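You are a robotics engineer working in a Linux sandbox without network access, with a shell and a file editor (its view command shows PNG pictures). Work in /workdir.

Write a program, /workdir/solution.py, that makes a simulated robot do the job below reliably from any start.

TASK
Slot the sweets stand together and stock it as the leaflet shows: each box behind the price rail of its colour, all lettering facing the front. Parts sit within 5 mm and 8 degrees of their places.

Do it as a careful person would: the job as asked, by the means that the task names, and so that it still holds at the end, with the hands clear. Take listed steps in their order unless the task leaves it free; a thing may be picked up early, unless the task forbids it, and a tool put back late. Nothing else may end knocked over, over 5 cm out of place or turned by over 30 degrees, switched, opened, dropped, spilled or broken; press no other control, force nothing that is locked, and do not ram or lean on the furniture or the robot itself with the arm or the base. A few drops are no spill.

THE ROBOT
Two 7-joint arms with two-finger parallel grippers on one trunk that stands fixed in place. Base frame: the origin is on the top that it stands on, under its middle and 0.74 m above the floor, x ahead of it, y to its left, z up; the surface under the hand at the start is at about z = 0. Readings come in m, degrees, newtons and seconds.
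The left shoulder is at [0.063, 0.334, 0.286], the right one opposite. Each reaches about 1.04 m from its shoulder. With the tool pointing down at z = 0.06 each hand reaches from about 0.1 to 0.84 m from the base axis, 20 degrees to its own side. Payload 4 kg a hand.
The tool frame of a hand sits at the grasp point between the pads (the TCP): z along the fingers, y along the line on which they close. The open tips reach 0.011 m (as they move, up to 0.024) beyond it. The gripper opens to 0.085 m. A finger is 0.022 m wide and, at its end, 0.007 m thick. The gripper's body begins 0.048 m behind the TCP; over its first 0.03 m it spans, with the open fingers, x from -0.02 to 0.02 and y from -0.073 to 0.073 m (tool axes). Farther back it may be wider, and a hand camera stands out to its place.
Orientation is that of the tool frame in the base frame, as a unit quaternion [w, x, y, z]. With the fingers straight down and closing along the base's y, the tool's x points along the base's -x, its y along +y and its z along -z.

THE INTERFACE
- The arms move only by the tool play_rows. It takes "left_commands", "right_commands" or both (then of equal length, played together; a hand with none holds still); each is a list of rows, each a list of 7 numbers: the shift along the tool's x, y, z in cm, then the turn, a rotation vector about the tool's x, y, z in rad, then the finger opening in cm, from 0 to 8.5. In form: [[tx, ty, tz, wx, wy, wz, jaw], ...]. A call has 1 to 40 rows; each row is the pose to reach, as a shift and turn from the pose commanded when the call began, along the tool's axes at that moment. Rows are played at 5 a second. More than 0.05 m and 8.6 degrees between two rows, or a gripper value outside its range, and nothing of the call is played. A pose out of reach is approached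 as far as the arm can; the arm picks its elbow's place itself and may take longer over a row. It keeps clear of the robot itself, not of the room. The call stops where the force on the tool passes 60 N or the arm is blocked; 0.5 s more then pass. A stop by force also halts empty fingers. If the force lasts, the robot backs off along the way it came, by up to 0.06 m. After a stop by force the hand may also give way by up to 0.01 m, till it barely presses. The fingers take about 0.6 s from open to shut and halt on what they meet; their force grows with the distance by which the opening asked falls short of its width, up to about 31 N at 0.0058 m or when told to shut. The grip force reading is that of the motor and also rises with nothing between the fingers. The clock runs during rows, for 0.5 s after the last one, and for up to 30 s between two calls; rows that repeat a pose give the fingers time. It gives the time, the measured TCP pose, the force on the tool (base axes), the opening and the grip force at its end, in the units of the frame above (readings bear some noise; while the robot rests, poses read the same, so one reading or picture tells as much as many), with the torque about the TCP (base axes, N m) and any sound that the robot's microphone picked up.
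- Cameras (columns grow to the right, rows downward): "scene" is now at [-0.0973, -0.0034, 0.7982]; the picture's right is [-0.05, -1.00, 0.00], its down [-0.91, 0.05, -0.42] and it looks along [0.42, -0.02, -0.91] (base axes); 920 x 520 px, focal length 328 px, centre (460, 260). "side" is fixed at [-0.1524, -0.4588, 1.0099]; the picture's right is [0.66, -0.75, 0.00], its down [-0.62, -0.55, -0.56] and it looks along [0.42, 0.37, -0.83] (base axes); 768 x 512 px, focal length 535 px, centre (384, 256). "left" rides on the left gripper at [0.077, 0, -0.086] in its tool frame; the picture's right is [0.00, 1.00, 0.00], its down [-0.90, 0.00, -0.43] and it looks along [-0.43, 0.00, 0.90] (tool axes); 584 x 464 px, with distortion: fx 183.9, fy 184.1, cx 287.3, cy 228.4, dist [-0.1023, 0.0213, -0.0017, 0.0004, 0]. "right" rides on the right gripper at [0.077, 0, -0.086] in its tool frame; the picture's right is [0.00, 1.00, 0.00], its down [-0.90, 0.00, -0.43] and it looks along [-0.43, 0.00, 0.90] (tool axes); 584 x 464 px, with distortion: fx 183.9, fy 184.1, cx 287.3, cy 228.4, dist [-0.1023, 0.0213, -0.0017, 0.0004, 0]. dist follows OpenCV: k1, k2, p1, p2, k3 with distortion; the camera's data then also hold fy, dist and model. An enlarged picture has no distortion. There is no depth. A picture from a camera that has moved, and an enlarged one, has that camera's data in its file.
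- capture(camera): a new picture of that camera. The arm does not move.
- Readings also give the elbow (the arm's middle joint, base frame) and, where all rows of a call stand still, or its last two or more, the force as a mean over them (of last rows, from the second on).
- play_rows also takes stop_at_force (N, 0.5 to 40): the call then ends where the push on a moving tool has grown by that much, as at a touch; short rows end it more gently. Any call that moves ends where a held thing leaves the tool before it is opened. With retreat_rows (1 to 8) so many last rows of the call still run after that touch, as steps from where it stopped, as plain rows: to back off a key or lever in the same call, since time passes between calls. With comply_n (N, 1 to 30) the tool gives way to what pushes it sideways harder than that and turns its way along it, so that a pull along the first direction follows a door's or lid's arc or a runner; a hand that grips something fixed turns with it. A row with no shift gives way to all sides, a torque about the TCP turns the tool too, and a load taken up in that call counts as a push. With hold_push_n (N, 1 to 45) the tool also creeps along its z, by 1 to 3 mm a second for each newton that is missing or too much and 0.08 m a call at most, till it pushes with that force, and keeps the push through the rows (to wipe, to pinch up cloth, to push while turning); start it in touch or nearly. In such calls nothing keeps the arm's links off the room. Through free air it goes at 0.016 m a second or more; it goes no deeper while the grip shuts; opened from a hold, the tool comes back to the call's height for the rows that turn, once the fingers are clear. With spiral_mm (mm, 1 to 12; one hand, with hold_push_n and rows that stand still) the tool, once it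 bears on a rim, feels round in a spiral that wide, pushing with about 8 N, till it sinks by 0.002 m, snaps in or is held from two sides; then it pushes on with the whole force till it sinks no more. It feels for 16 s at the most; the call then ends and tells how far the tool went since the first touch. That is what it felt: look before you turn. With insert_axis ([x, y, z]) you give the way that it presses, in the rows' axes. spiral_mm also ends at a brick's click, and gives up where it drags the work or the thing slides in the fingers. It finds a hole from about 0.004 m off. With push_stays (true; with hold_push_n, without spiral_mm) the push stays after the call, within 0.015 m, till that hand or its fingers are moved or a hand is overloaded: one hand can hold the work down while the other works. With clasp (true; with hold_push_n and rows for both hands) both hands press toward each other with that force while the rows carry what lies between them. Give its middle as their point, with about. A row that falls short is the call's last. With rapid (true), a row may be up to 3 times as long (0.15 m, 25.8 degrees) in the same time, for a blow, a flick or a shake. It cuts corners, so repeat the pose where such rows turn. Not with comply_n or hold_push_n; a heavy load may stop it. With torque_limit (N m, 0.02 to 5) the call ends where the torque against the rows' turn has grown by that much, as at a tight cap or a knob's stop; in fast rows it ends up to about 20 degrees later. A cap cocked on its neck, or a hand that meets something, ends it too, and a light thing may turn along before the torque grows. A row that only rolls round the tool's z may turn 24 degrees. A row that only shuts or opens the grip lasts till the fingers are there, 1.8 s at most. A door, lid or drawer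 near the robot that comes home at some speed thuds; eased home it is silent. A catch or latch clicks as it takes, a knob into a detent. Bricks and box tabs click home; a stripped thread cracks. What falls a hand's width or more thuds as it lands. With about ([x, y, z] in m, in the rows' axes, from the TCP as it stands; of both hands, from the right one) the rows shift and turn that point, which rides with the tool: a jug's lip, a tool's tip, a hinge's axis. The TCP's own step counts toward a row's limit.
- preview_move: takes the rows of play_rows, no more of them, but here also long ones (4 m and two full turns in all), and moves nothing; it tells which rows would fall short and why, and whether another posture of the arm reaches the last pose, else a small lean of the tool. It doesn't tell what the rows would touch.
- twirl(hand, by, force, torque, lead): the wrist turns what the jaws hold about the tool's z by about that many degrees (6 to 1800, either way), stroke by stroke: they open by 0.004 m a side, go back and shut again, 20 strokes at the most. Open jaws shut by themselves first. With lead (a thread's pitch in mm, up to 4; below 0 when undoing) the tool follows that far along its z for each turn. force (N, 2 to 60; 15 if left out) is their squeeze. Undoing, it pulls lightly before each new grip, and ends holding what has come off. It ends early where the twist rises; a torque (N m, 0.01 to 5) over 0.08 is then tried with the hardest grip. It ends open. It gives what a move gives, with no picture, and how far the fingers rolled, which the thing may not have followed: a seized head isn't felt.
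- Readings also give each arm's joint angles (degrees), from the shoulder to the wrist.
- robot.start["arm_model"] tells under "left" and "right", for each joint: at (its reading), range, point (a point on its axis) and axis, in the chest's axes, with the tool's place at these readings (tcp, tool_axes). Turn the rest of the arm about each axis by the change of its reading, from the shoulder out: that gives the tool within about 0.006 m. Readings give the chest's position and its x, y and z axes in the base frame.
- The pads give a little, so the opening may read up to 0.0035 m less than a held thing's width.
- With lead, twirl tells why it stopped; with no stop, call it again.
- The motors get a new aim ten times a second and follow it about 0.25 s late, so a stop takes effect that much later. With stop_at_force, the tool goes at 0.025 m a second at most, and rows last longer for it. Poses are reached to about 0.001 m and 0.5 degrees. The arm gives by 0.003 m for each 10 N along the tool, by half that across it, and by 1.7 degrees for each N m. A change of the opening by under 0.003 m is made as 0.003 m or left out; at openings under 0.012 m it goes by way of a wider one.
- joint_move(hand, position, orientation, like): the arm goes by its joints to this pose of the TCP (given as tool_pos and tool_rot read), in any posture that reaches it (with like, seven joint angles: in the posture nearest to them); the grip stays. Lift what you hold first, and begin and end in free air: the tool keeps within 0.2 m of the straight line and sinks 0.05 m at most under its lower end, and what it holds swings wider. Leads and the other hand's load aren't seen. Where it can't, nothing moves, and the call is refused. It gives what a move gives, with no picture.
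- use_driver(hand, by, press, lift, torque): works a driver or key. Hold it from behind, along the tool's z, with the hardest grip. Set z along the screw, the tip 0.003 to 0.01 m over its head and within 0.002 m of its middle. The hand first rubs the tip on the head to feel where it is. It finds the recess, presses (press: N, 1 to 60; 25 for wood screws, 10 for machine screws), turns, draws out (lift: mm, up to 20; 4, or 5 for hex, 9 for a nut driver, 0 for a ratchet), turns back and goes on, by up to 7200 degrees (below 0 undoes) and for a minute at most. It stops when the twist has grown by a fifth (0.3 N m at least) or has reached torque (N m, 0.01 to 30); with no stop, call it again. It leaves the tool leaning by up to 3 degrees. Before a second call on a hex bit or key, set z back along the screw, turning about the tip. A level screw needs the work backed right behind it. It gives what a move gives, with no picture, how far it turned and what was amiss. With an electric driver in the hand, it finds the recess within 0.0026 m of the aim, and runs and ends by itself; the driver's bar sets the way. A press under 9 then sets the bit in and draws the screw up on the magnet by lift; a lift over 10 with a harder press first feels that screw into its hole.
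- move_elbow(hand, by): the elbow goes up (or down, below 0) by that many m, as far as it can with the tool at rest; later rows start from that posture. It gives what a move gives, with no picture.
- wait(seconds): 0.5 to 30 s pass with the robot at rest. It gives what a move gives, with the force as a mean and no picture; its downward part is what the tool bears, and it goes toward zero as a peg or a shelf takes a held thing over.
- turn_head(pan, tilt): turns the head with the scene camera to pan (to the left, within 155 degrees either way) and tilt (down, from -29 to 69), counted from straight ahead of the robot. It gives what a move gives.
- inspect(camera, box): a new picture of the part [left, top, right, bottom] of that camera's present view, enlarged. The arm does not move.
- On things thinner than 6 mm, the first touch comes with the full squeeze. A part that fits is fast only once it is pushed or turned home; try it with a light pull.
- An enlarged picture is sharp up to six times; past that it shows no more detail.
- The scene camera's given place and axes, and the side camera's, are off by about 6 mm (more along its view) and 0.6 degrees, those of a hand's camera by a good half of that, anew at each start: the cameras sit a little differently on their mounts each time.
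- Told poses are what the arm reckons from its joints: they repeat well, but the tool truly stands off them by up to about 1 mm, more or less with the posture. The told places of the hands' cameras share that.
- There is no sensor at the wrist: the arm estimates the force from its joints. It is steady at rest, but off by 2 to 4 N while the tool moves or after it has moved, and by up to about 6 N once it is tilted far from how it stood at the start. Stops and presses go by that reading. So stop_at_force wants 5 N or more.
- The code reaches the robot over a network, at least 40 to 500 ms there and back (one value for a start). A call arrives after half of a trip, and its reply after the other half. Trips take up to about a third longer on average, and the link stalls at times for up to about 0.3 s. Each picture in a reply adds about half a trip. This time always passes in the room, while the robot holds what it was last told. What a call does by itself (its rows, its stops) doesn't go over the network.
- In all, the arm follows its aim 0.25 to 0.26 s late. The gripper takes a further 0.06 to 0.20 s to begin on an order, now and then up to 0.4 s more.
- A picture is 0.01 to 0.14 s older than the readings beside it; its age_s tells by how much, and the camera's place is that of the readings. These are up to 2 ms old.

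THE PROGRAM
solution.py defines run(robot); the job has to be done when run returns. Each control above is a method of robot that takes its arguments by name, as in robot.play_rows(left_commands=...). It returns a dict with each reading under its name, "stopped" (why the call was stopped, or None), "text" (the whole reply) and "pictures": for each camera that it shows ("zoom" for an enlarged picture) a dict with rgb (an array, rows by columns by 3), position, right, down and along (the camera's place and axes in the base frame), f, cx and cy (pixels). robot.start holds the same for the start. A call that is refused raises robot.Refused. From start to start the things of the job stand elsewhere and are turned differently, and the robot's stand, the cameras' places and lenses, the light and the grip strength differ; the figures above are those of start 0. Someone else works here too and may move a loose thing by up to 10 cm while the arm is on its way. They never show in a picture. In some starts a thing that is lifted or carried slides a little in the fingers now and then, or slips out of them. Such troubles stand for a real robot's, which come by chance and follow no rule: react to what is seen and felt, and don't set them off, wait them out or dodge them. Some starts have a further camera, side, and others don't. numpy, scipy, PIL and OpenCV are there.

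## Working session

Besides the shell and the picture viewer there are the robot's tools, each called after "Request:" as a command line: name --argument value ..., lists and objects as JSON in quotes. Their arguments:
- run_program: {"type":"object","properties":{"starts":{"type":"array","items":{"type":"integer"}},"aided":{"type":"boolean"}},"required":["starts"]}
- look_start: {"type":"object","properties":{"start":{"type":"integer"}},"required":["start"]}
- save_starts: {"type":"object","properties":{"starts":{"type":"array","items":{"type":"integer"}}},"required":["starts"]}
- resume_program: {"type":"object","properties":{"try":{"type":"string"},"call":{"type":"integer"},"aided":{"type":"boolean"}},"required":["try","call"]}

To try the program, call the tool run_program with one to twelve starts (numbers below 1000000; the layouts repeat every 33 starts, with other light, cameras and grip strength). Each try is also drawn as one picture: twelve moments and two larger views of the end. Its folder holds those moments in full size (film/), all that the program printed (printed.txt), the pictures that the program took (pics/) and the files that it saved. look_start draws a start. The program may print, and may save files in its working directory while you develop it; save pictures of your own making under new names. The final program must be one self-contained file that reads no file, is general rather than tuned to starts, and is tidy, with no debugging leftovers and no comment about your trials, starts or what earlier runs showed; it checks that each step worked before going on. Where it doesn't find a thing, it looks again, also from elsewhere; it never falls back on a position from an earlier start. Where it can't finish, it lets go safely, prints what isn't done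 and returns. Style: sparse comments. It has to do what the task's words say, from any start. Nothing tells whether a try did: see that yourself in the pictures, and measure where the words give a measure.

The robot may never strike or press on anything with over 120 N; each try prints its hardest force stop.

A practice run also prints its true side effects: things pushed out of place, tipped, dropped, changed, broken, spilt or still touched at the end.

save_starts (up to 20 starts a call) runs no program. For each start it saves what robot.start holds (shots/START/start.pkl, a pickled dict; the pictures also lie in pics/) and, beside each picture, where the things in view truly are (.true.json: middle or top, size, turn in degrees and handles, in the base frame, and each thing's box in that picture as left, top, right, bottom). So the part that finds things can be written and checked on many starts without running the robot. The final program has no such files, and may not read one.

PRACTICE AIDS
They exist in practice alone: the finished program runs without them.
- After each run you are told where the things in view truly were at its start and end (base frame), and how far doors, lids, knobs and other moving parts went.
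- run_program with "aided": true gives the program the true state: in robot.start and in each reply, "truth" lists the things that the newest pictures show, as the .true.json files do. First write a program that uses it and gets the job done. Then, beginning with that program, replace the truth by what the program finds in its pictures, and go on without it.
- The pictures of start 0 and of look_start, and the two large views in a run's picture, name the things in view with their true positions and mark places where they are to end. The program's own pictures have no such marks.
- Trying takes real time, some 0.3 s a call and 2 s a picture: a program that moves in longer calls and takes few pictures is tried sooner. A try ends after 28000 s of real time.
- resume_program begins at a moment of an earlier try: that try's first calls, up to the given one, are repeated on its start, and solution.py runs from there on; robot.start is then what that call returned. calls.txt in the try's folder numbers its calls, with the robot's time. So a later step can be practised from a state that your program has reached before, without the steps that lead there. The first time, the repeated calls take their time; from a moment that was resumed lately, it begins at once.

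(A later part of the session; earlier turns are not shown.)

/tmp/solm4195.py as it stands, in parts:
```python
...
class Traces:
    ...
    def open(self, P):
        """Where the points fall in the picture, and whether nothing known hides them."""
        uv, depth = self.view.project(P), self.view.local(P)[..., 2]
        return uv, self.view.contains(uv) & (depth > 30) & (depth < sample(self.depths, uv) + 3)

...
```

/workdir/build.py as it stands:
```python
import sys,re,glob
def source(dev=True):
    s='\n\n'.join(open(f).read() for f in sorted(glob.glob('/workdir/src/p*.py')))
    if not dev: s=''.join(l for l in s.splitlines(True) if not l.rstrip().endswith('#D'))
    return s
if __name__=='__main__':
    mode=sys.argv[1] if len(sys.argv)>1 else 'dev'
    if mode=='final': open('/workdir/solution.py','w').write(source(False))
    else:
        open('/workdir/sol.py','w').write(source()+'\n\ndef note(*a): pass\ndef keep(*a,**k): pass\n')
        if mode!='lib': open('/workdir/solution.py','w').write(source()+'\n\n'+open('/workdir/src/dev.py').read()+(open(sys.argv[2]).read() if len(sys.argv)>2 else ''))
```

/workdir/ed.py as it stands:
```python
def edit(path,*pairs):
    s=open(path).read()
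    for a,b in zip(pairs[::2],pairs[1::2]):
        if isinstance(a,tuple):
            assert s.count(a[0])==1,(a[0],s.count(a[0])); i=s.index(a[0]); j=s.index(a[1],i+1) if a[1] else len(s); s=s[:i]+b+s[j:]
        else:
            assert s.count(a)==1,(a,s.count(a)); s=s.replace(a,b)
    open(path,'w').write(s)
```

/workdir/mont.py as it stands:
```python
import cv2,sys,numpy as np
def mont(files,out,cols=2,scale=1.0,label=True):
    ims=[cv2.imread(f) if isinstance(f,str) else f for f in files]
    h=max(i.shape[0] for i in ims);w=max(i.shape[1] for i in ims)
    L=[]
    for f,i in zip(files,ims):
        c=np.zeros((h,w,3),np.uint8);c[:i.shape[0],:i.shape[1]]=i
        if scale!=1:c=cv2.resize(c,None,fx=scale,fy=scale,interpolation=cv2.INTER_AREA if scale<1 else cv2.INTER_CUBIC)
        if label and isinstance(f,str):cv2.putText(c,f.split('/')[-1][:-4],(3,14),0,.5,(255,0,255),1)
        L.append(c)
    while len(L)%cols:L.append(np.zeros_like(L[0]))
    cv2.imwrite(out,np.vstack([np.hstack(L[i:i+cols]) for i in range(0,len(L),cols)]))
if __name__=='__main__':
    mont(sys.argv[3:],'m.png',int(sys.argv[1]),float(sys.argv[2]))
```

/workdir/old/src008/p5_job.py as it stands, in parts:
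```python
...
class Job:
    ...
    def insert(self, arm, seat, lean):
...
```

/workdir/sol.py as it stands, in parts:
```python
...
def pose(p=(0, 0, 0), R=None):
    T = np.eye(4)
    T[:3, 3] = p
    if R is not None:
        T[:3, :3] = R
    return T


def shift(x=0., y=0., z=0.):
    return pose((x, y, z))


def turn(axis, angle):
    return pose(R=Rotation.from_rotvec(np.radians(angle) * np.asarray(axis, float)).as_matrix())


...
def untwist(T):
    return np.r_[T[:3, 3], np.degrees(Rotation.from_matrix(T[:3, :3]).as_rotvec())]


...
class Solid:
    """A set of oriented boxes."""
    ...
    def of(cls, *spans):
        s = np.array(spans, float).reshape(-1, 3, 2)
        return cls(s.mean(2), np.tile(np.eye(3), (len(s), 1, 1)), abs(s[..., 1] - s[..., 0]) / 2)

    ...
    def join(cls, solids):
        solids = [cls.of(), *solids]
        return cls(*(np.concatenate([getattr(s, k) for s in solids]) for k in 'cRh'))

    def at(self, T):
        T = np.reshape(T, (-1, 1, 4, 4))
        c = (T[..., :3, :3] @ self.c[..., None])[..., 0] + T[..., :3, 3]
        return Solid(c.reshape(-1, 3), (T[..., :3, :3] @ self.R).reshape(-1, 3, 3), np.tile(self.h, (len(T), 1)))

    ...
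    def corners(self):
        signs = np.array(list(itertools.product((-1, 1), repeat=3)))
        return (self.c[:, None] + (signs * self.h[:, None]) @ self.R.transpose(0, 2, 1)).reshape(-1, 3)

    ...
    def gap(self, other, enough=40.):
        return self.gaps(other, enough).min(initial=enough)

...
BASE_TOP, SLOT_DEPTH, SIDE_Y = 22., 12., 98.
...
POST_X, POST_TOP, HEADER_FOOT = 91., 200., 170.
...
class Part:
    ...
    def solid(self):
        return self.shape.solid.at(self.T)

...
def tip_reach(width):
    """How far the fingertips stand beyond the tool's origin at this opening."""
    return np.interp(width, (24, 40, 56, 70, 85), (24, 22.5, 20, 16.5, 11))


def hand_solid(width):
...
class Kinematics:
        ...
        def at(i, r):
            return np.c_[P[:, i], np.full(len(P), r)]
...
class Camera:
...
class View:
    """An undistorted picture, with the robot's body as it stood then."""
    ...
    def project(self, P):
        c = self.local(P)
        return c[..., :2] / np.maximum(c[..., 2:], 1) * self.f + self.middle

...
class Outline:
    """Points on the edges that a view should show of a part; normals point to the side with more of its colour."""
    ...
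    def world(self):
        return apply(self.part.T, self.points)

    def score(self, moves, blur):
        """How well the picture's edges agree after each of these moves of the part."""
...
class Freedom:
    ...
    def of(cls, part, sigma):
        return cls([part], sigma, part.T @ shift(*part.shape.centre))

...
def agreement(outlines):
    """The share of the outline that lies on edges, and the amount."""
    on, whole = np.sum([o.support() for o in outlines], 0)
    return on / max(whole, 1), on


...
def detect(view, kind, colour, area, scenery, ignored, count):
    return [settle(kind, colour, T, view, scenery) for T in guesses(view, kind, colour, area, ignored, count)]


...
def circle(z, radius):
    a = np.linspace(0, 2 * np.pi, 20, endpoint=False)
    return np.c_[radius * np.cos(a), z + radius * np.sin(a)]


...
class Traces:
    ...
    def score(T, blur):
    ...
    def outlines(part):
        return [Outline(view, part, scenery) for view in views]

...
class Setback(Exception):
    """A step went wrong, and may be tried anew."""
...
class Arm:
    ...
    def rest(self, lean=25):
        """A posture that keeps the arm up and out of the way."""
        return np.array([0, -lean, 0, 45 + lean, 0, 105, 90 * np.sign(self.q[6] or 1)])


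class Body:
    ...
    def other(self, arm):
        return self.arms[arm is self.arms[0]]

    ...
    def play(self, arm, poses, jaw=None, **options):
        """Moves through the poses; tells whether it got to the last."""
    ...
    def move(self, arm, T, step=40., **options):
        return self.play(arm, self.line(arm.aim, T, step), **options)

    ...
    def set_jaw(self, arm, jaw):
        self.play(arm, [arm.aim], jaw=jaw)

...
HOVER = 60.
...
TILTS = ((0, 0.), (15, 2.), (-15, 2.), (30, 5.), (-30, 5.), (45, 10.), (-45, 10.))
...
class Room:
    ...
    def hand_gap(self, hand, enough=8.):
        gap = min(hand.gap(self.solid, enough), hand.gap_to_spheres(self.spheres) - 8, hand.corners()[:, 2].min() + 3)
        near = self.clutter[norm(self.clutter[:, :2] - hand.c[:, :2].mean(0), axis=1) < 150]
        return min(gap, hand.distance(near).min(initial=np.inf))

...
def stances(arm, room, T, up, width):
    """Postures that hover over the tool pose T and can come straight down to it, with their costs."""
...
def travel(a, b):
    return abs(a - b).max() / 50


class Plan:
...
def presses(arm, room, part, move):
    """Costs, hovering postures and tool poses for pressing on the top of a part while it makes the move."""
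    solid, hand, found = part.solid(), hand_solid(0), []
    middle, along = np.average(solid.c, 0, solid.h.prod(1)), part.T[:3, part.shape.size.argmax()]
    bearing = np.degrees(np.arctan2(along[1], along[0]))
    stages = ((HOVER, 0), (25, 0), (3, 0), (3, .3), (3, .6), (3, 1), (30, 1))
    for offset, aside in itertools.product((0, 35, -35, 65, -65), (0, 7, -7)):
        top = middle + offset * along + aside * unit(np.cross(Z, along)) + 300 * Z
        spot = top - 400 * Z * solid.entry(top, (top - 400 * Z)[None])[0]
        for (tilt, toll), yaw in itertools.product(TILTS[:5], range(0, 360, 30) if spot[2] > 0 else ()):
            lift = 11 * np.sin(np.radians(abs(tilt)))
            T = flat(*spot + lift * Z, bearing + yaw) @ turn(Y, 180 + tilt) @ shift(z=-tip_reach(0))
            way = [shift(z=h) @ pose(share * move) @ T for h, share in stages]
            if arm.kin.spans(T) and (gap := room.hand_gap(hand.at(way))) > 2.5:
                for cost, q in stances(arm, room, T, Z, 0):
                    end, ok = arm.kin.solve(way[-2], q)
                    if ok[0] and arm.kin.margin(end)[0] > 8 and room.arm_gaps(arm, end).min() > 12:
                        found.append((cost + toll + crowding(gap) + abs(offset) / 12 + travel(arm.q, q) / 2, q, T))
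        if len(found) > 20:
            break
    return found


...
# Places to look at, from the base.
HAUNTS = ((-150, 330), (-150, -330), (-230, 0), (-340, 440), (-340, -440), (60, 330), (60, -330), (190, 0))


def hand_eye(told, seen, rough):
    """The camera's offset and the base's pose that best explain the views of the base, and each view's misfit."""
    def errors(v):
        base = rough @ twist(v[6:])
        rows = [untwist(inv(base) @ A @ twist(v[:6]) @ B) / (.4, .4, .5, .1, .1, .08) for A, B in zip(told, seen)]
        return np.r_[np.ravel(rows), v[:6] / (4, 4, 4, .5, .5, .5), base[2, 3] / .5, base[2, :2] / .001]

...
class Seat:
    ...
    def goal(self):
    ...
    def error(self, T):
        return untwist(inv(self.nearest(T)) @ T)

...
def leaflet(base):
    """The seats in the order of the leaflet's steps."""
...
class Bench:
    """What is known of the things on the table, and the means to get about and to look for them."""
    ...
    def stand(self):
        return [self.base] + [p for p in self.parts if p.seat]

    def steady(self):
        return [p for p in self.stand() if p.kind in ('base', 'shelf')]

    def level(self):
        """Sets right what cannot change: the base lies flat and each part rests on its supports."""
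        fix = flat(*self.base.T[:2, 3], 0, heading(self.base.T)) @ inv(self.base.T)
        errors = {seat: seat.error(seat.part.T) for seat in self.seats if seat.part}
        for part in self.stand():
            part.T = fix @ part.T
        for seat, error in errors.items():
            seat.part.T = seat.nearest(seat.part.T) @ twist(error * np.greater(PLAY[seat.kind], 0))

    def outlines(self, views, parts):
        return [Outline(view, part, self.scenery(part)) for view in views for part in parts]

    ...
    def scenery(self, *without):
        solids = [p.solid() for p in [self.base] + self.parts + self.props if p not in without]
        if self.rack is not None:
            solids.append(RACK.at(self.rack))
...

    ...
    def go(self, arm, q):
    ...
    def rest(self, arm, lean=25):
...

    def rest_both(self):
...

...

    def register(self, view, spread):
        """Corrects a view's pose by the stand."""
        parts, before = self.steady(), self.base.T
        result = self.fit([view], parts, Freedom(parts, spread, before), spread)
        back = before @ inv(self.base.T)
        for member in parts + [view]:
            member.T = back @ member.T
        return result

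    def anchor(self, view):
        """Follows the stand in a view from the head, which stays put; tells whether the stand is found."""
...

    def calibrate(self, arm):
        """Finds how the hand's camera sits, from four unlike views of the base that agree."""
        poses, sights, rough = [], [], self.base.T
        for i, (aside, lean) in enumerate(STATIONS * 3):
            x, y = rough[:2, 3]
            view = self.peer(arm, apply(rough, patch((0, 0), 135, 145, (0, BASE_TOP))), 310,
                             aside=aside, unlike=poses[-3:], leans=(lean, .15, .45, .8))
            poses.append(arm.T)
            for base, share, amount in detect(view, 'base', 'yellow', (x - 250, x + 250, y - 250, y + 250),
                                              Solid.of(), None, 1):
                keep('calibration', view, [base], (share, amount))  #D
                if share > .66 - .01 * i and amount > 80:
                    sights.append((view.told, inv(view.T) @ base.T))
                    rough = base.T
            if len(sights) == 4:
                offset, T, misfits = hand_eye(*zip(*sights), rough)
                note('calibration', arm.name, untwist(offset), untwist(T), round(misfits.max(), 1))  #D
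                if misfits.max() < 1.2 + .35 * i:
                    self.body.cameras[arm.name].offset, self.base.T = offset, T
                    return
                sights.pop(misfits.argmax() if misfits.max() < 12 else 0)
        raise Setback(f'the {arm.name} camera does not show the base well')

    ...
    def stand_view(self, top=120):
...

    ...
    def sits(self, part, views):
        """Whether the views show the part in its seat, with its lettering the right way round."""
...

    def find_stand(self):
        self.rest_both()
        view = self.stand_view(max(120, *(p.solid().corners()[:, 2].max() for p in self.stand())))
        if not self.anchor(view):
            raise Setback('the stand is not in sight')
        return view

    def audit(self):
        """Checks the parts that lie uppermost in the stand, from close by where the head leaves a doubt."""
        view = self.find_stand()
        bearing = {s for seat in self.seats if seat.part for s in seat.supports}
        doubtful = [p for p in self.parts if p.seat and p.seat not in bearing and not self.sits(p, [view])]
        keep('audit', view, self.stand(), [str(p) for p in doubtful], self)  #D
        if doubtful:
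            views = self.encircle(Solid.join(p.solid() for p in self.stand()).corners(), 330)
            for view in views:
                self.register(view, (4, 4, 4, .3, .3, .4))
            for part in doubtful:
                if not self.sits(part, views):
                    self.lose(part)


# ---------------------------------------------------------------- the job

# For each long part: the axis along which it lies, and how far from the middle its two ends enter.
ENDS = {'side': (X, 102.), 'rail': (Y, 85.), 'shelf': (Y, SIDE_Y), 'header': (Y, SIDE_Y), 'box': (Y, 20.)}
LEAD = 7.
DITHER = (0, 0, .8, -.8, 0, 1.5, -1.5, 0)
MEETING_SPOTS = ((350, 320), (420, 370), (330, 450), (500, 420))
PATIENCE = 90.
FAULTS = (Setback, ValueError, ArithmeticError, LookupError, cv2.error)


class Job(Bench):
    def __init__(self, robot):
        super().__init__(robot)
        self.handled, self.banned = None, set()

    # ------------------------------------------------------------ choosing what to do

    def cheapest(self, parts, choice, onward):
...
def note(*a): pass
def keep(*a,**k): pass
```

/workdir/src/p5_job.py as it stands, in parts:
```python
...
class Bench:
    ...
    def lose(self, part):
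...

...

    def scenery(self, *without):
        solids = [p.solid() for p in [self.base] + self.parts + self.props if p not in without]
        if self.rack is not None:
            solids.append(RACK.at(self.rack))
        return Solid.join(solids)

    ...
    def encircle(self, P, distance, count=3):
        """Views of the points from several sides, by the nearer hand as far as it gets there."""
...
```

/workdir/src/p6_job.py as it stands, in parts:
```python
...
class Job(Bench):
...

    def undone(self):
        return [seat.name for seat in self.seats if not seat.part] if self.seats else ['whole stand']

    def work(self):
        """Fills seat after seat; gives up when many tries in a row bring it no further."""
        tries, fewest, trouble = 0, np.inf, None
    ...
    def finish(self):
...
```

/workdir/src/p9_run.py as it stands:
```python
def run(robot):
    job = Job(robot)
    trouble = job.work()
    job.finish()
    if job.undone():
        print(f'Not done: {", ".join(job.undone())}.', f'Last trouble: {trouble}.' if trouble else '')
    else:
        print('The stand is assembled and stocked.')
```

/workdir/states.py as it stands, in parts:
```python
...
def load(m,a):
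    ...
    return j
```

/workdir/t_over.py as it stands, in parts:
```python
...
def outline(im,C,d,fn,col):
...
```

```bash
cd /workdir && cat > /tmp/e1.py <<'E'
from ed import edit
edit('src/p5_job.py',
"""HAUNTS = ((-150, 330), (-150, -330), (-230, 0), (-340, 440), (-340, -440), (60, 330), (60, -330), (190, 0))
""","""HAUNTS = ((-150, 330), (-150, -330), (-230, 0), (-340, 440), (-340, -440), (60, 330), (60, -330), (190, 0))
# How far the sides can lean in their slots, and how far off the fingers come down to push them upright.
LEANS, RUN_UP = np.linspace(-6, 6, 49), 28.
""",
"""    def level(self):
        \"\"\"Sets right what cannot change: the base lies flat and each part rests on its supports.\"\"\"
""","""    def level(self, lean=None):
        \"\"\"Sets right what cannot change: the base lies flat and each part rests on its supports.\"\"\"
""",
"""        for seat, error in errors.items():
            seat.part.T""","""        for seat, error in errors.items():
            if seat.kind == 'side' and lean is not None:
                error[3] = lean
            seat.part.T""",
"""    def register(self, view, spread):
        \"\"\"Corrects a view's pose by the stand.\"\"\"
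        parts, before = self.steady(), self.base.T
""","""    def register(self, view, spread, parts=None):
        \"\"\"Corrects a view's pose by the stand.\"\"\"
        parts, before = parts or self.steady(), self.base.T
""",
"""    def calibrate(self, arm):
""","""    def sway(self, view):
        \"\"\"Follows the sides as they lean together with all that they bear; tells by how much.\"\"\"
        parts, eye, poses, lean = self.stand()[1:], view.T, [], 0.
        if len(parts) > 2 and self.register(view, (4, 4, 3, .2, .2, .5), [self.base])[0] > .55:
            for tried in LEANS:
                self.level(tried)
                poses.append([p.T for p in parts])
            self.level(0.)
            lean = LEANS[sum(outline.score(T @ inv(outline.part.T), 1.) for outline, T
                             in zip(self.outlines([view], parts), np.swapaxes(poses, 0, 1))).argmax()]
            self.level(lean)
        note('  sway', lean, untwist(inv(eye) @ view.T))  #D
        view.T = eye
        return lean

    def calibrate(self, arm):
""",
("    def find_stand(self):","        bearing = "),
"""    def find_stand(self):
        \"\"\"A view of the stand from the head, and the lean of its sides.\"\"\"
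        self.rest_both()
        view = self.stand_view(max(120, *(p.solid().corners()[:, 2].max() for p in self.stand())))
        self.sway(view)
        if not self.anchor(view):
            raise Setback('the stand is not in sight')
        return view, self.sway(view)

    def set_upright(self, lean):
        \"\"\"Pushes leaning sides back with the shut fingertips, at the top of a post or at the header's end.\"\"\"
        body, way, options = self.body, np.sign(lean) * self.base.T[:3, 1], []
        upper = [p for p in self.stand() if p.kind in ('side', 'header')]
        half, height = (115, 228) if len(upper) > 2 else (SIDE_Y + 4, 196)
        tips = pose(-(half + 11 + RUN_UP) * way) @ self.base.T @ shift(POST_X, 0, height)
        for arm, (tilt, toll), yaw in itertools.product(body.arms, TILTS[:5], (90, -90)):
            room = self.room(arm, *upper, other=body.other(arm).rest())
            T = tips @ turn(Y, 180 + tilt) @ turn(Z, yaw) @ shift(z=-tip_reach(0))
            if room.hand_gap(hand_solid(0).at([shift(z=HOVER) @ T, T, pose(RUN_UP * way) @ T])) > 4:
                options += [(toll + cost + travel(arm.q, q) / 2, q, T, arm) for cost, q in stances(arm, room, T, Z, 0)]
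        if not options:
            raise Setback('there is no way to set the sides upright')
        _, q, T, arm = min(options, key=lambda o: o[0])
        note('UPRIGHT', lean, arm.name, len(options), np.round(untwist(T)))  #D
        body.set_jaw(arm, 0)
        self.go(arm, q)
        if body.move(arm, T, 5, stop_at_force=8):
            body.move(arm, pose((RUN_UP + .7) * way) @ T, 2, stop_at_force=8)
            note('  shoved', untwist(inv(T) @ arm.T), arm.force)  #D
        body.play(arm, [shift(z=h) @ pose(-8 * way) @ arm.aim for h in (0, 0, 30, HOVER)])

    def audit(self):
        \"\"\"Checks the sides and the parts that lie uppermost, from close by where the head leaves a doubt.\"\"\"
        view, lean = self.find_stand()
        for _ in range(3):
            if abs(lean) > .8:
                self.set_upright(lean)
                view, lean = self.find_stand()
        if abs(lean) > 1.3:
            raise Setback('the sides do not stand upright')
""")
E
PYTHONPATH=/workdir python3 /tmp/e1.py && python3 build.py lib && cat > t_sway.py <<'E'
"""lean as measured in head pictures of finished/late stands: python3 t_sway.py DIR [picture numbers]"""
import sys,json,glob,cv2,time,numpy as np,re
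import sol as m
np.set_printoptions(suppress=True,precision=2,linewidth=200)
def pic(f):
    p=json.load(open(f[:-4]+'.json')); p['rgb']=cv2.imread(f)[...,::-1].copy(); return p
def heads(d):
    fs=sorted(glob.glob(d+'/pics/*_zoom.png'),key=lambda p:int(p.split('/')[-1].split('_')[0]))
    return [f for f in fs if abs(json.load(open(f[:-4]+'.json'))['position'][2]-.7975)<.004 and json.load(open(f[:-4]+'.json'))['position'][0]<-.08]
def bench(d,hs):
    cam=m.Camera(pic(sorted(glob.glob(d+'/pics/*_scene.png'))[0]))
    mk=lambda f:m.View(pic(f),cam,m.Solid.of(),np.zeros((1,4)))
    b=m.Bench.__new__(m.Bench); b.rack=None; b.parts=[]; b.props=[]; b.seats=[]
    v=mk(hs[0]); r=max(m.detect(v,'base','yellow',(50,800,-600,600),m.Solid.of(),None,2),key=lambda r:r[2]); b.base=r[0]
    b.level(); b.register(v,(14,14,14,.6,.6,1.5)); cam.offset=m.inv(v.told)@v.T
    b.seats=m.leaflet(b.base)
    return b,mk
def fill(b,n):
    b.parts=[]
    for s in b.seats: s.part=None
    for s in b.seats[:n]:
        s.part=m.Part(s.kind,s.colour,s.goal()); s.part.seat=s; b.parts.append(s.part)
if __name__=='__main__':
  for d in [a for a in sys.argv[1:] if not a.isdigit()]:
    hs=heads(d); b,mk=bench(d,hs); nums=[a for a in sys.argv[1:] if a.isdigit()]
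    for f in [d+'/pics/%s_zoom.png'%a for a in nums] or hs[-1:]:
        fill(b,16 if nums else 18); v=mk(f); t=time.time(); T=b.base.T
        a=b.sway(v); ok=b.anchor(v); c=b.sway(v)
        print(f,a,ok,c,m.untwist(m.inv(T)@b.base.T),np.round(m.agreement(b.outlines([v],b.stand())),2),[s.name for s in b.seats[5:] if s.part and not b.sits(s.part,[v])],'%.1f'%(time.time()-t),flush=True)
E
python3 t_sway.py runs/018_start21 487 501 514 527 536 644 647 666 674 762; python3 t_sway.py runs/018_start2[02-9] runs/018_start3?
```

```text
runs/018_start21/pics/487_zoom.png -0.25 True -0.25 [-0.  0. -0.  0.  0.  0.] [  0.85 958.98] [] 0.7
runs/018_start21/pics/501_zoom.png -0.25 True -0.25 [-0. -0.  0.  0.  0.  0.] [  0.85 954.49] [] 0.7
runs/018_start21/pics/514_zoom.png 3.5 True 3.5 [ 0. -0.  0.  0.  0.  0.] [  0.7  791.17] ['red rail'] 0.7
runs/018_start21/pics/527_zoom.png 3.5 True 3.5 [ 0. -0.  0.  0.  0.  0.] [  0.7 796.5] ['red rail'] 0.8
runs/018_start21/pics/536_zoom.png 3.5 True 3.5 [ 0. -0.  0.  0.  0.  0.] [  0.71 803.59] [] 0.7
runs/018_start21/pics/644_zoom.png -0.5 True -0.75 [ 0. -0.  0.  0.  0.  0.] [  0.79 888.82] [] 0.8
runs/018_start21/pics/647_zoom.png -0.5 True -0.5 [0. 0. 0. 0. 0. 0.] [  0.73 819.99] [] 0.8
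runs/018_start21/pics/666_zoom.png -0.5 True -0.5 [-0. -0.  0.  0.  0.  0.] [  0.73 819.08] ['red rail'] 0.7
runs/018_start21/pics/674_zoom.png -0.5 True -0.5 [ 0. -0.  0.  0.  0.  0.] [  0.73 824.48] [] 0.7
runs/018_start21/pics/762_zoom.png -0.25 False -0.25 [-0. -0.  0.  0.  0.  0.] [  0.49 557.26] [] 3.6
runs/018_start20/pics/475_zoom.png 0.0 True 0.0 [-0.  0. -0.  0. -0. -0.] [  0.8  977.35] [] 0.9
runs/018_start22/pics/455_zoom.png 0.25 True 0.25 [ 0.  0. -0.  0.  0.  0.] [  0.8  929.82] [] 0.8
runs/018_start23/pics/471_zoom.png -0.25 True -0.25 [-0. -0.  0. -0. -0. -0.] [  0.76 955.89] [] 0.9
runs/018_start24/pics/474_zoom.png 0.25 True 0.25 [ 0.  0.  0.  0. -0. -0.] [  0.74 855.11] [] 1.1
runs/018_start25/pics/481_zoom.png -0.25 True -0.25 [-0. -0.  0.  0.  0. -0.] [  0.83 971.3 ] [] 0.8
runs/018_start26/pics/429_zoom.png 0.0 True 0.0 [ 0. -0.  0. -0. -0.  0.] [  0.76 864.12] [] 1.0
runs/018_start27/pics/448_zoom.png -0.25 True -0.25 [ 0. -0. -0.  0. -0.  0.] [   0.87 1009.83] [] 0.9
runs/018_start28/pics/454_zoom.png 0.0 True 0.0 [-0. -0. -0. -0. -0. -0.] [  0.76 933.98] [] 0.9
runs/018_start29/pics/488_zoom.png 0.0 True 0.0 [ 0.  0. -0.  0.  0. -0.] [  0.82 956.08] [] 0.8
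runs/018_start30/pics/444_zoom.png 0.0 True 0.0 [ 0.  0. -0.  0. -0.  0.] [  0.82 999.4 ] [] 0.8
runs/018_start31/pics/458_zoom.png 0.0 True 0.0 [-0. -0. -0.  0.  0. -0.] [  0.76 937.75] [] 0.8
```

```bash
cd /workdir && P=runs/018_start21/pics; python3 - <<'E'
import cv2
from mont import mont
P='runs/018_start21/pics/'
ims=[]
for n in (674,692,707,714,715,722,728,759,762):
    im=cv2.imread(P+'%d_zoom.png'%n)
    if im.shape[1]>600: im=im[:,180:764] 
    cv2.putText(im,str(n),(5,20),0,.7,(255,0,255),2); ims.append(im)
mont(ims,'m.png',3,1)
E
sed -n '700,740p' runs/018_start21/calls.txt | awk '{printf "%s:%s:%s ", $1,$2,substr($4,1,4)}'
```

```text
700:1684.0:play 701:1684.3:insp 702:1686.4:play 703:1691.4:play 704:1692.6:play 705:1692.8:insp 706:1693.2:prev 707:1694.2:play 708:1697.0:play 709:1698.2:play 710:1700.1:play 711:1701.2:play 712:1701.5:insp 713:1703.8:play 714:1707.1:play 715:1708.1:play 716:1709.2:play 717:1711.1:play 718:1711.4:insp 719:1712.8:play 720:1715.7:join 721:1718.3:join 722:1718.6:insp 723:1720.3:play 724:1724.6:join 725:1725.9:play 726:1726.2:insp 727:1726.5:prev 728:1727.5:play 729:1730.2:play 730:1731.5:play 731:1733.5:play 732:1734.6:play 733:1734.9:insp 734:1737.2:play 735:1740.5:play 736:1741.4:play 737:1743.4:play 738:1745.3:play 739:1745.5:insp 740:1746.9:play 
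```

View /workdir/m.png

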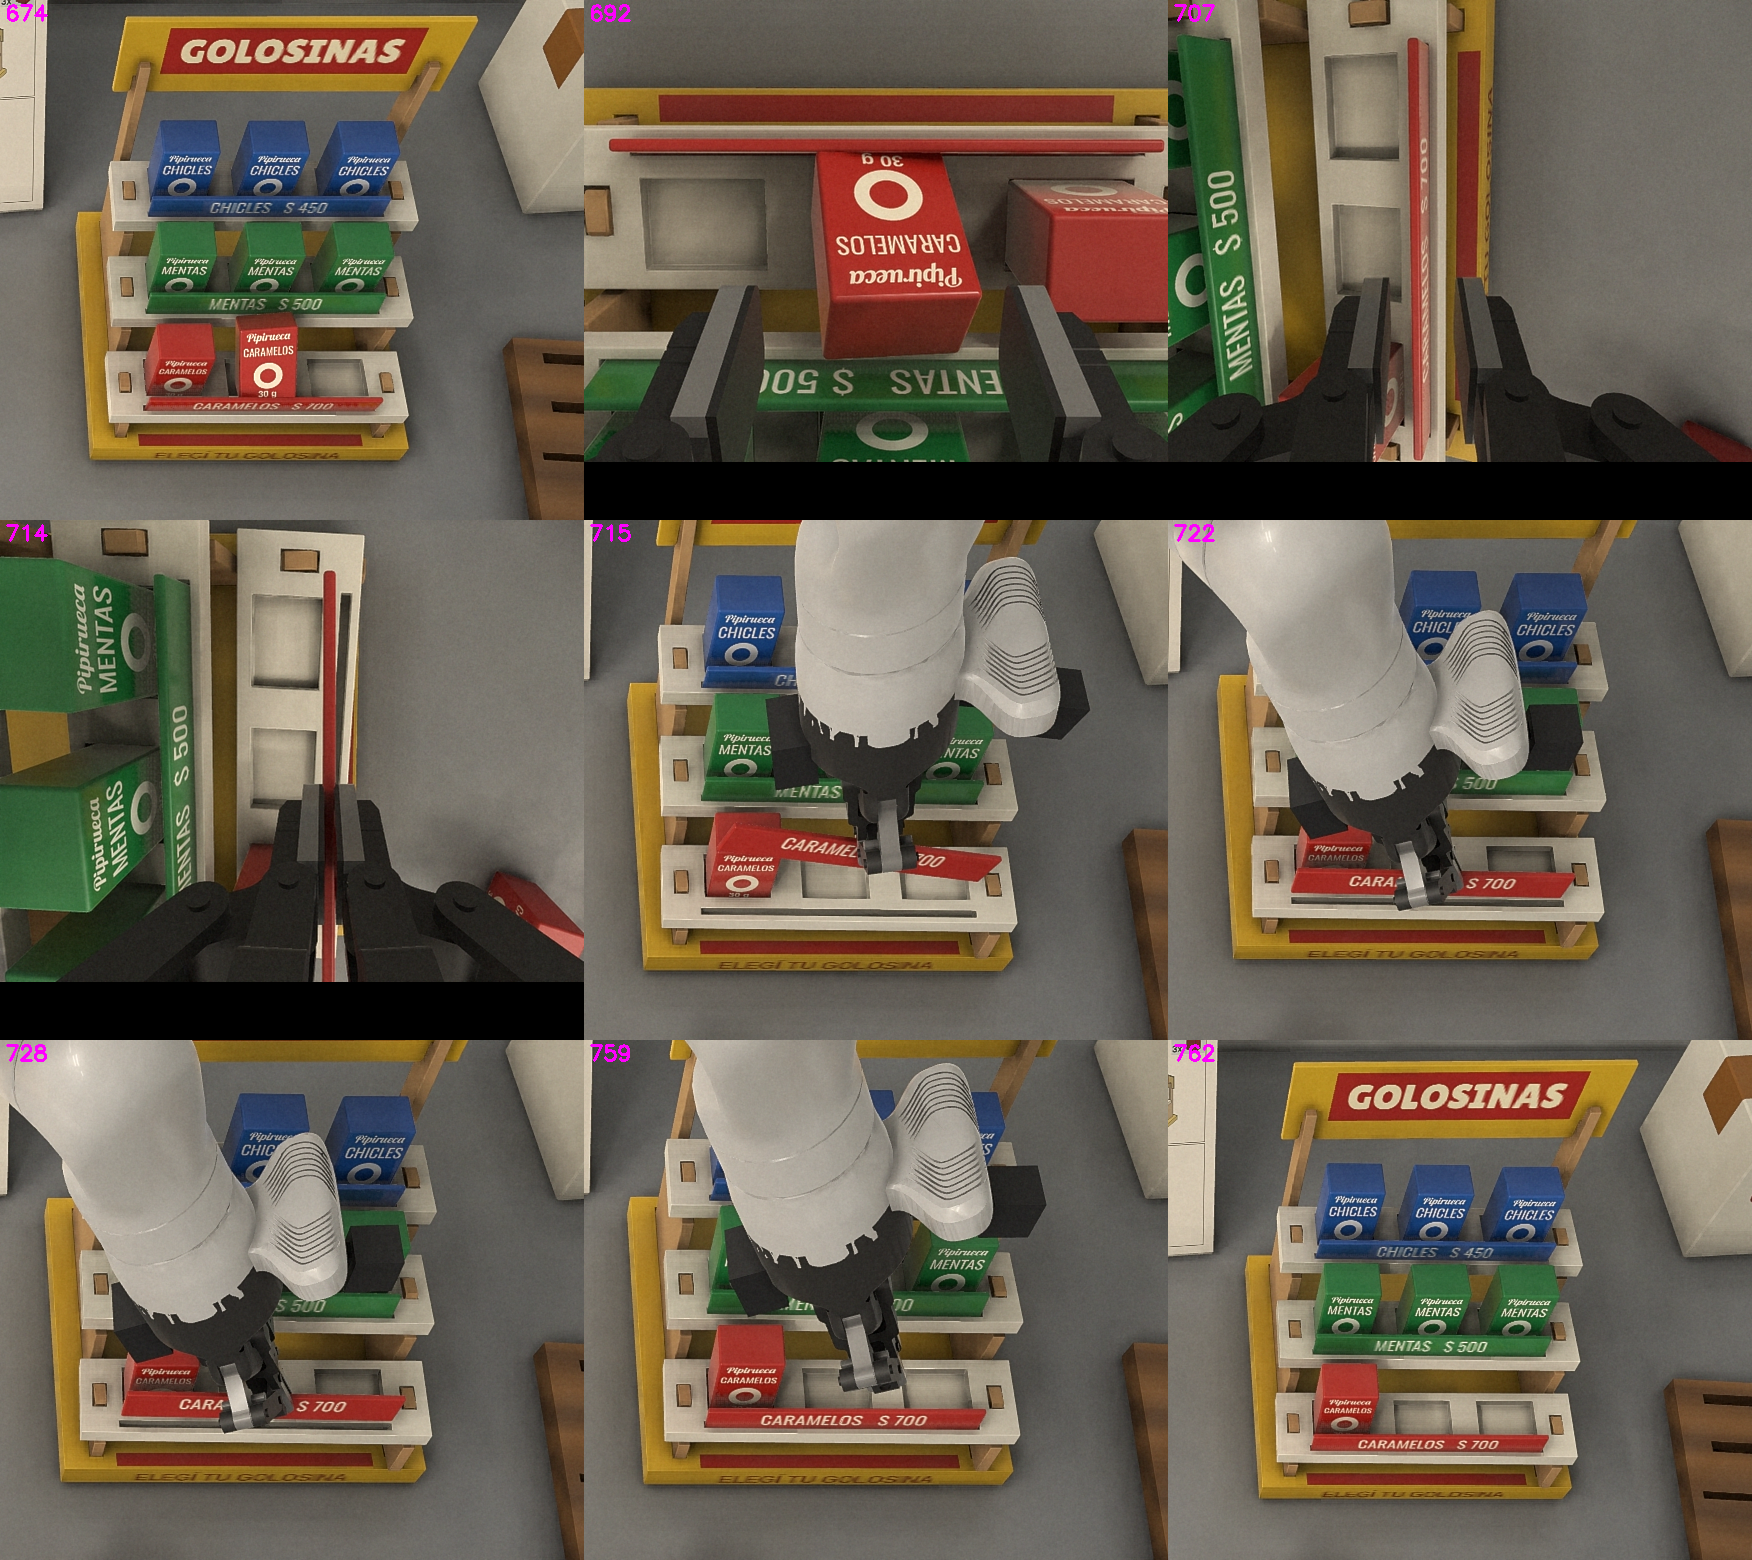

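```bash
cd /workdir && cat > /tmp/ov.py <<'E'
import sys; sys.path.insert(0,'/workdir')
from t_sway import *
from mont import mont
d='runs/018_start21'; hs=heads(d); b,mk=bench(d,hs); ims=[]
for n in sys.argv[1:]:
    fill(b,16); f=d+'/pics/%s_zoom.png'%n; v=mk(f); im=cv2.resize(cv2.imread(f),None,fx=1.8,fy=1.8,interpolation=cv2.INTER_CUBIC)
    print(b.register(v,(4,4,3,.2,.2,.5),[b.base]), m.untwist(m.inv(v.told)@v.T))
    for p in b.stand():
        o=m.Outline(v,p,b.scenery(p))
        if p.kind in('base','side','shelf','header'):
            print(p.seat.name if p.seat else 'base',np.round(m.agreement([o]),2),end='; ')
            for uv in v.project(o.world()): cv2.circle(im,tuple(np.int32(((uv+.5)*1.8-.5)*16)),20,(255,0,255),-1,cv2.LINE_AA,4)
    ims.append(im[:,400:1250]); print()
mont(ims,'m.png',2,1)
E
python3 /tmp/ov.py 674 762
```

```text
(np.float64(0.7831305107390686), np.float64(106.0358711540699)) [ 5.49 -2.14  6.61 -0.31 -0.4   0.27]
base [  0.79 106.04]; left side [ 0.51 46.95]; right side [ 0.6 48.1]; lowest shelf [  0.92 133.38]; middle shelf [ 0.66 80.86]; top shelf [ 0.87 99.36]; header [ 0.4  36.11]; 
(np.float64(0.7502244438871498), np.float64(101.58038970232009)) [ 5.41 -2.73  6.6  -0.33 -0.4   0.29]
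base [  0.76 101.58]; left side [ 0.53 49.52]; right side [ 0.2  15.82]; lowest shelf [ 0.37 53.39]; middle shelf [ 0.5  61.28]; top shelf [ 0.43 48.98]; header [ 0.44 39.97]; 
```

View /workdir/m.png

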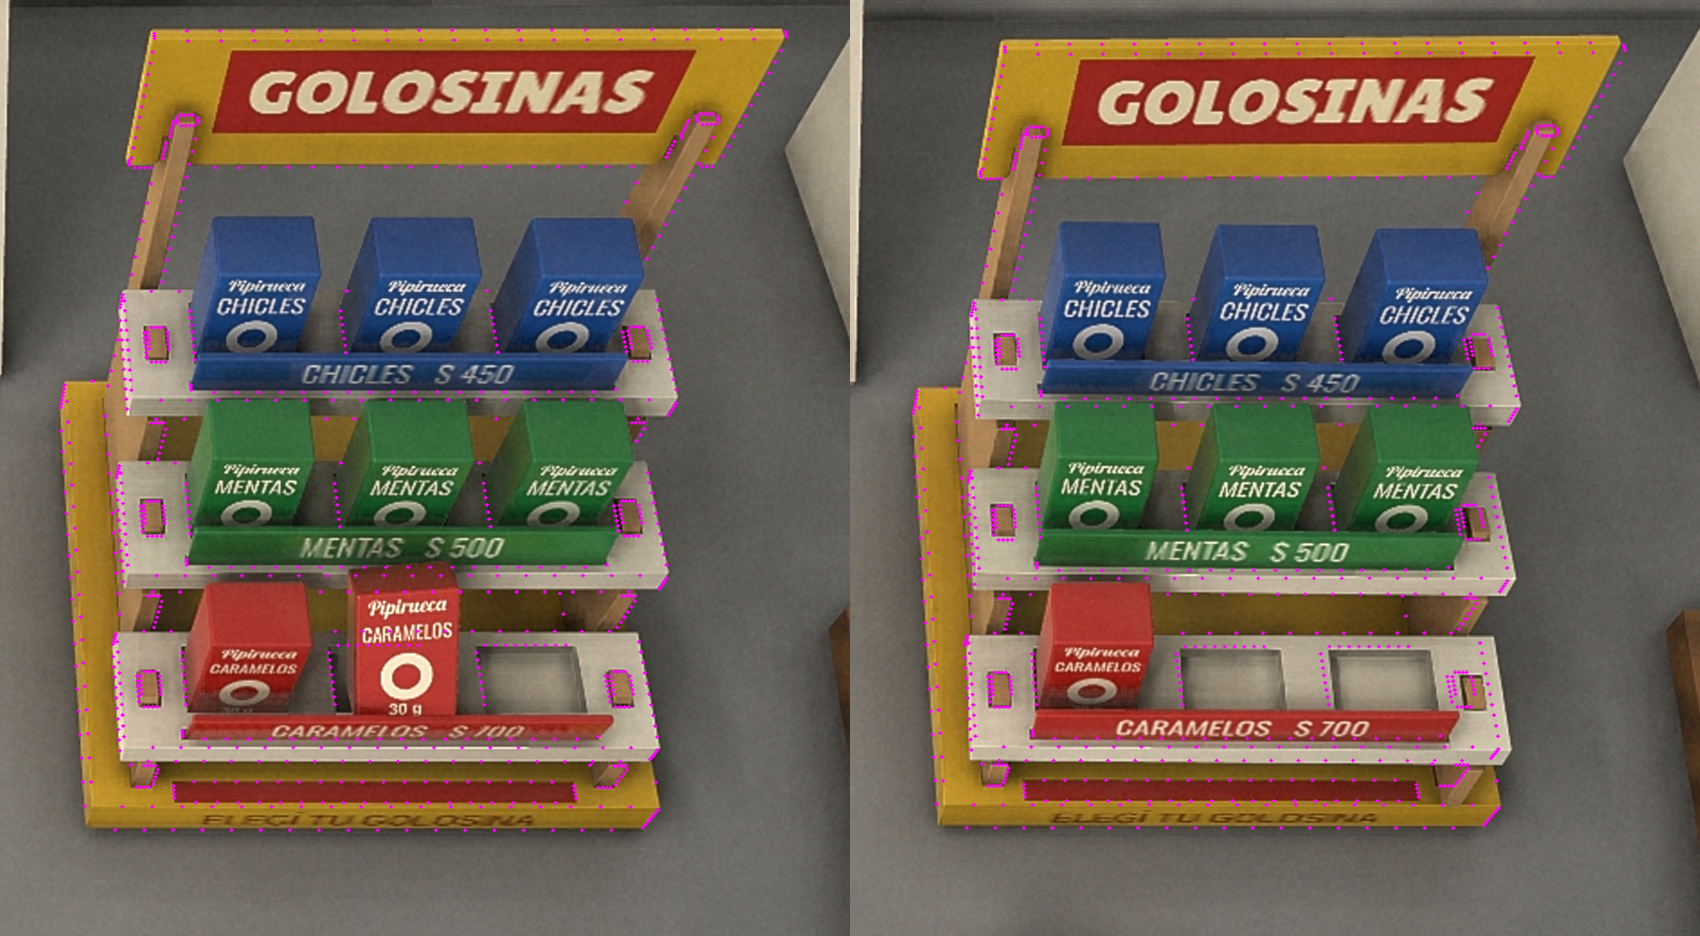

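```bash
cd /workdir && sed -n 330,425p src/p2_vision.py; cat > /tmp/e2.py <<'E'
from ed import edit
edit('src/p5_job.py',
("    def audit(self):",None),
"""    def audit(self):
        \"\"\"Checks the parts in the stand, from close by where the head leaves a doubt.\"\"\"
        view, lean = self.find_stand()
        for _ in range(3):
            if abs(lean) > .8:
                self.set_upright(lean)
                view, lean = self.find_stand()
        if abs(lean) > 1.3:
            raise Setback('the sides do not stand upright')
        bearing = {s for seat in self.seats if seat.part for s in seat.supports}
        due = [seat.part for seat in self.seats
               if seat.part and (seat not in bearing or seat.kind == 'shelf' and not self.undone())]
        # A rail or the header is judged once nothing leans on it any more.
        loose = Solid.join(p.solid() for p in self.loose())
        doubtful = [p for p in due if (p.kind not in ('rail', 'header') or p.solid().gap(loose) > 6)
                    and not self.sits(p, [view])]
        keep('audit', view, self.stand(), [str(p) for p in doubtful], self)  #D
        if doubtful:
            views = self.encircle(Solid.join(p.solid() for p in self.stand()).corners(), 330)
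            for view in views:
                self.register(view, (4, 4, 4, .3, .3, .4))
            for part in doubtful:
                if not self.sits(part, views):
                    if part.seat in bearing:
                        raise Setback(f'the {part.seat.name} does not sit in its place')
                    self.lose(part)
""",
"""    def scenery(self, *without):
""","""    def undone(self):
        return [seat.name for seat in self.seats if not seat.part] if self.seats else ['whole stand']

    def scenery(self, *without):
""")
edit('src/p6_job.py',"""    def undone(self):
        return [seat.name for seat in self.seats if not seat.part] if self.seats else ['whole stand']

""","")
open('src/p9_run.py','w').write('''def run(robot):
    job = Job(robot)
    trouble = job.work()
    job.finish()
    if trouble or job.undone():
        print(f'Not done: {", ".join(job.undone()) or "the last check"}.', f'Last trouble: {trouble}.' if trouble else '')
    else:
        print('The stand is assembled and stocked.')
''')
E
PYTHONPATH=/workdir python3 /tmp/e2.py && python3 build.py lib && sed -i 's/b.seats\[5:\] if s.part/b.seats[2:] if s.part/' t_sway.py && python3 t_sway.py runs/018_start21 674 762; python3 t_sway.py runs/018_start2[02-9] runs/018_start3? runs/016_* runs/017_*
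```

```text
def settle(kind, colour, T, view, scenery):
    """Fits a part to a rough pose; gives the part, the share of its outline that is found, and the amount."""
    if kind == 'box':
        yaws, spread = range(0, 180, 12), (12, 12, 0, 0, 0, 7)
    else:
        yaws, spread = range(0, 360, {'shelf': 180, 'base': 90}.get(kind, 360)), (9, 14, 0, 0, 0, 4)
    parts = [Part(kind, colour, T @ turn(Z, yaw)) for yaw in yaws]
    if kind == 'box':
        moves = RANDOM.uniform(-1, 1, (250, 6)) * spread

        def promise(part):
            outline = Outline(view, part, scenery)
            return outline.score(Freedom.of(part, spread).moves(moves), 2.).max() / (outline.weights.sum() + 10)
        parts = sorted(parts, key=promise)[-3:]
    results = []
    for part in parts:
        result = locate(part, view, scenery, spread, np.add(spread, (0, 0, 1, .15, .15, 0)))
        if kind == 'shelf':
            result = locate(part, view, scenery, (4, 4, 6, 5, 14, 1.5))
        if kind == 'base':
            result = locate(part, view, scenery, (9, 9, 14, .4, .4, 1), (9, 9, 14, 1.5, 1.5, 2))
        results.append((part, *result))
    return max(results, key=lambda r: r[1] * r[2])


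def detect(view, kind, colour, area, scenery, ignored, count):
    return [settle(kind, colour, T, view, scenery) for T in guesses(view, kind, colour, area, ignored, count)]


# ---------------------------------------------------------------- vision of parts that lie anyhow

def grid(ys, zs):
    return np.array(list(itertools.product(ys, zs)), float)


def circle(z, radius):
    a = np.linspace(0, 2 * np.pi, 20, endpoint=False)
    return np.c_[radius * np.cos(a), z + radius * np.sin(a)]


# Spots (y, z) of the front that bear white ink, and spots that are bare.
LETTERING = {'box': (circle(19, 7.8), np.vstack([circle(19, 2.5), grid((-14, 14), np.arange(12, 27, 2))])),
             'rail': (grid(np.arange(-38, 39, 1.5), (18, 20)), grid(np.r_[-76:-55:3, 58:77:3], (18, 20))),
             'header': (grid(np.arange(-70, 71, 3), (39, 45)), grid(np.arange(-70, 71, 6), (17, 23)))}


def legibility(view, part, scenery):
    """Above zero where the view shows the lettering as the part's pose has it, below where it should but doesn't."""
    score = 0.
    for T in [part.T, part.T @ turn(Z, 180)][:(part.kind in LETTERING) + (part.kind == 'box')]:
        facing = T[:3, 0] @ unit(part.centre() - view.eye)
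        spots = [apply(T, np.c_[np.full(len(s), -part.shape.size[0] / 2), s]) for s in LETTERING[part.kind]]
        shown = [view.shows(P, scenery) for P in spots]
        share = min(s.mean() for s in shown)
        if facing > .2 and share > .3:
            ink, bare = (sample(view.rgb, view.project(P[s])) for P, s in zip(spots, shown))
            contrast = (ink.min(1).mean() - bare.min(1).mean()) / max(ink.max(1).mean(), .1)
            score += facing * share * (contrast - .06)
    return score


def orient(part, views, scenery, likely, by_edges=False, trust=.02):
    """Settles which way round the part is, by its lettering and its edges."""
    options = [Part(part.kind, part.colour, part.T @ flip) for flip in part.shape.flips]
    worth = np.array([sum(legibility(v, p, scenery) for v in views) + trust * (p.T * likely)[:3, :3].sum() for p in options])
    if by_edges and part.kind not in ('box', 'rail'):
        on, whole = np.sum([[Outline(view, p, scenery).support() for p in options] for view in views], 0).T
        worth += (2 * on - whole) / max(whole.max(), 30)
    note('    orient', part, worth)  #D
    part.T = options[worth.argmax()].T


class Traces:
    """Where a view shows a colour that no known part accounts for."""

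    def __init__(self, view, alike, area, scenery):
        self.view, self.colour, self.blurred, signs = view, next(iter(alike)), {}, []
        self.mm = view.f / view.eye[2]
        self.depths = cv2.erode(view.depths(scenery), np.ones((5, 5)))
        inner = view.depths(scenery.grown(-2))
        for colour, solid in alike.items():
            known, mask = view.depths(solid.grown(2)), view.mask(colour, area, scenery)
            known = cv2.dilate(np.uint8((known < FAR) & (known <= inner)), np.ones((5, 5)))
            sign = np.minimum((3 if colour in ('white', 'tan') else 8) * mask - 1.5, 1)
            signs.append(np.where(known, np.minimum(sign, 0), sign))
        self.signs = cv2.morphologyEx(np.float32(np.max(signs, 0)), cv2.MORPH_CLOSE, self.square(8))

    def square(self, size):
        return np.ones((int(size * self.mm) | 1,) * 2)

    def exposed(self, P):
        """Where the points fall in the picture, and whether nothing known hides them."""
        uv, depth = self.view.project(P), self.view.local(P)[..., 2]
        return uv, self.view.contains(uv) & (depth > 30) & (depth < sample(self.depths, uv) + 3)

    def at(self, P, blur):
runs/018_start21/pics/674_zoom.png -0.5 True -0.5 [-0.  0. -0.  0.  0.  0.] [  0.73 824.48] [] 0.7
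runs/018_start21/pics/762_zoom.png -0.25 False -0.25 [-0. -0.  0.  0.  0.  0.] [  0.49 557.26] [] 3.2
runs/018_start20/pics/475_zoom.png 0.0 True 0.0 [-0.  0. -0.  0. -0. -0.] [  0.8  977.35] [] 0.8
runs/018_start22/pics/455_zoom.png 0.25 True 0.25 [ 0.  0. -0.  0.  0.  0.] [  0.8  929.82] [] 0.7
runs/018_start23/pics/471_zoom.png -0.25 True -0.25 [-0. -0.  0. -0. -0. -0.] [  0.76 955.89] [] 0.7
runs/018_start24/pics/474_zoom.png 0.25 True 0.25 [ 0.  0.  0.  0. -0. -0.] [  0.74 855.11] [] 0.9
runs/018_start25/pics/481_zoom.png -0.25 True -0.25 [-0. -0.  0.  0.  0. -0.] [  0.83 971.3 ] [] 0.7
runs/018_start26/pics/429_zoom.png 0.0 True 0.0 [ 0. -0.  0. -0. -0.  0.] [  0.76 864.12] [] 0.9
runs/018_start27/pics/448_zoom.png -0.25 True -0.25 [ 0. -0. -0.  0. -0.  0.] [   0.87 1009.83] [] 0.8
runs/018_start28/pics/454_zoom.png 0.0 True 0.0 [-0. -0. -0. -0. -0. -0.] [  0.76 933.98] [] 0.8
runs/018_start29/pics/488_zoom.png 0.0 True 0.0 [ 0.  0. -0.  0.  0. -0.] [  0.82 956.08] [] 0.8
runs/018_start30/pics/444_zoom.png 0.0 True 0.0 [ 0.  0. -0.  0. -0.  0.] [  0.82 999.4 ] [] 0.7
runs/018_start31/pics/458_zoom.png 0.0 True 0.0 [-0. -0. -0.  0.  0. -0.] [  0.76 937.75] [] 0.8
runs/016_start100/pics/447_zoom.png 0.0 True 0.0 [ 0.  0.  0.  0.  0. -0.] [  0.78 892.43] [] 0.8
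runs/016_start101/pics/458_zoom.png 0.25 True 0.5 [-0.  0.  0.  0. -0. -0.] [  0.82 959.68] [] 0.9
runs/016_start102/pics/456_zoom.png -0.25 True -0.25 [-0.  0.  0. -0. -0.  0.] [  0.82 963.32] [] 1.0
runs/016_start103/pics/468_zoom.png -0.25 True -0.25 [ 0. -0. -0. -0. -0. -0.] [  0.7 812.4] [] 0.8
runs/016_start104/pics/483_zoom.png -0.25 True -0.25 [ 0. -0. -0.  0. -0.  0.] [   0.87 1015.23] [] 0.8
runs/016_start105/pics/469_zoom.png -0.25 True -0.5 [ 0.  0. -0.  0. -0.  0.] [  0.77 888.69] [] 0.8
runs/016_start106/pics/485_zoom.png -0.25 True -0.25 [-0. -0.  0. -0.  0. -0.] [  0.79 993.2 ] [] 0.8
runs/016_start107/pics/466_zoom.png 0.25 True 0.25 [ 0.  0.  0.  0. -0. -0.] [  0.73 886.09] [] 0.8
runs/016_start108/pics/453_zoom.png 0.0 True 0.0 [-0. -0. -0. -0. -0. -0.] [  0.74 846.98] [] 0.9
runs/016_start109/pics/556_zoom.png -0.25 True -0.25 [-0.  0.  0. -0. -0. -0.] [  0.79 985.23] [] 0.8
runs/016_start110/pics/445_zoom.png -0.25 True -0.25 [ 0.  0.  0. -0. -0.  0.] [   0.8  1001.77] [] 0.8
runs/016_start99/pics/454_zoom.png -0.25 True -0.25 [ 0.  0.  0. -0.  0.  0.] [  0.78 958.52] [] 0.8
runs/017_start111/pics/698_zoom.png 0.0 True 0.0 [ 0.  0. -0.  0. -0. -0.] [   0.85 1025.78] [] 0.9
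runs/017_start112/pics/648_zoom.png -0.25 True -0.25 [ 0.  0. -0.  0. -0.  0.] [   0.82 1014.78] [] 0.9
runs/017_start113/pics/774_zoom.png 0.0 True 0.0 [ 0. -0.  0.  0. -0. -0.] [  0.81 978.61] [] 0.9
runs/017_start114/pics/648_zoom.png 0.0 True 0.0 [ 0.  0. -0. -0.  0.  0.] [  0.78 979.01] [] 0.9
runs/017_start115/pics/671_zoom.png 0.0 True 0.0 [ 0.  0.  0. -0.  0. -0.] [  0.72 839.23] [] 0.9
runs/017_start116/pics/759_zoom.png -0.25 True -0.5 [-0. -0. -0. -0.  0. -0.] [  0.78 962.73] [] 0.8
runs/017_start117/pics/606_zoom.png -0.25 True -0.25 [ 0. -0. -0. -0.  0.  0.] [  0.81 980.72] [] 0.9
runs/017_start118/pics/683_zoom.png -0.25 True -0.25 [ 0.  0.  0. -0. -0. -0.] [  0.85 994.61] [] 0.8
runs/017_start132/pics/735_zoom.png -0.25 True -0.25 [-0. -0.  0.  0. -0. -0.] [  0.76 933.67] [] 0.8
runs/017_start133/pics/676_zoom.png 0.0 True -0.25 [-0.  0. -0. -0. -0. -0.] [  0.82 937.25] [] 0.8
runs/017_start134/pics/648_zoom.png 0.25 True 0.0 [-0.  0. -0.  0.  0. -0.] [  0.8  961.86] [] 0.9
runs/017_start135/pics/661_zoom.png 0.0 True 0.0 [-0.  0. -0. -0.  0. -0.] [  0.82 955.65] [] 0.8
```

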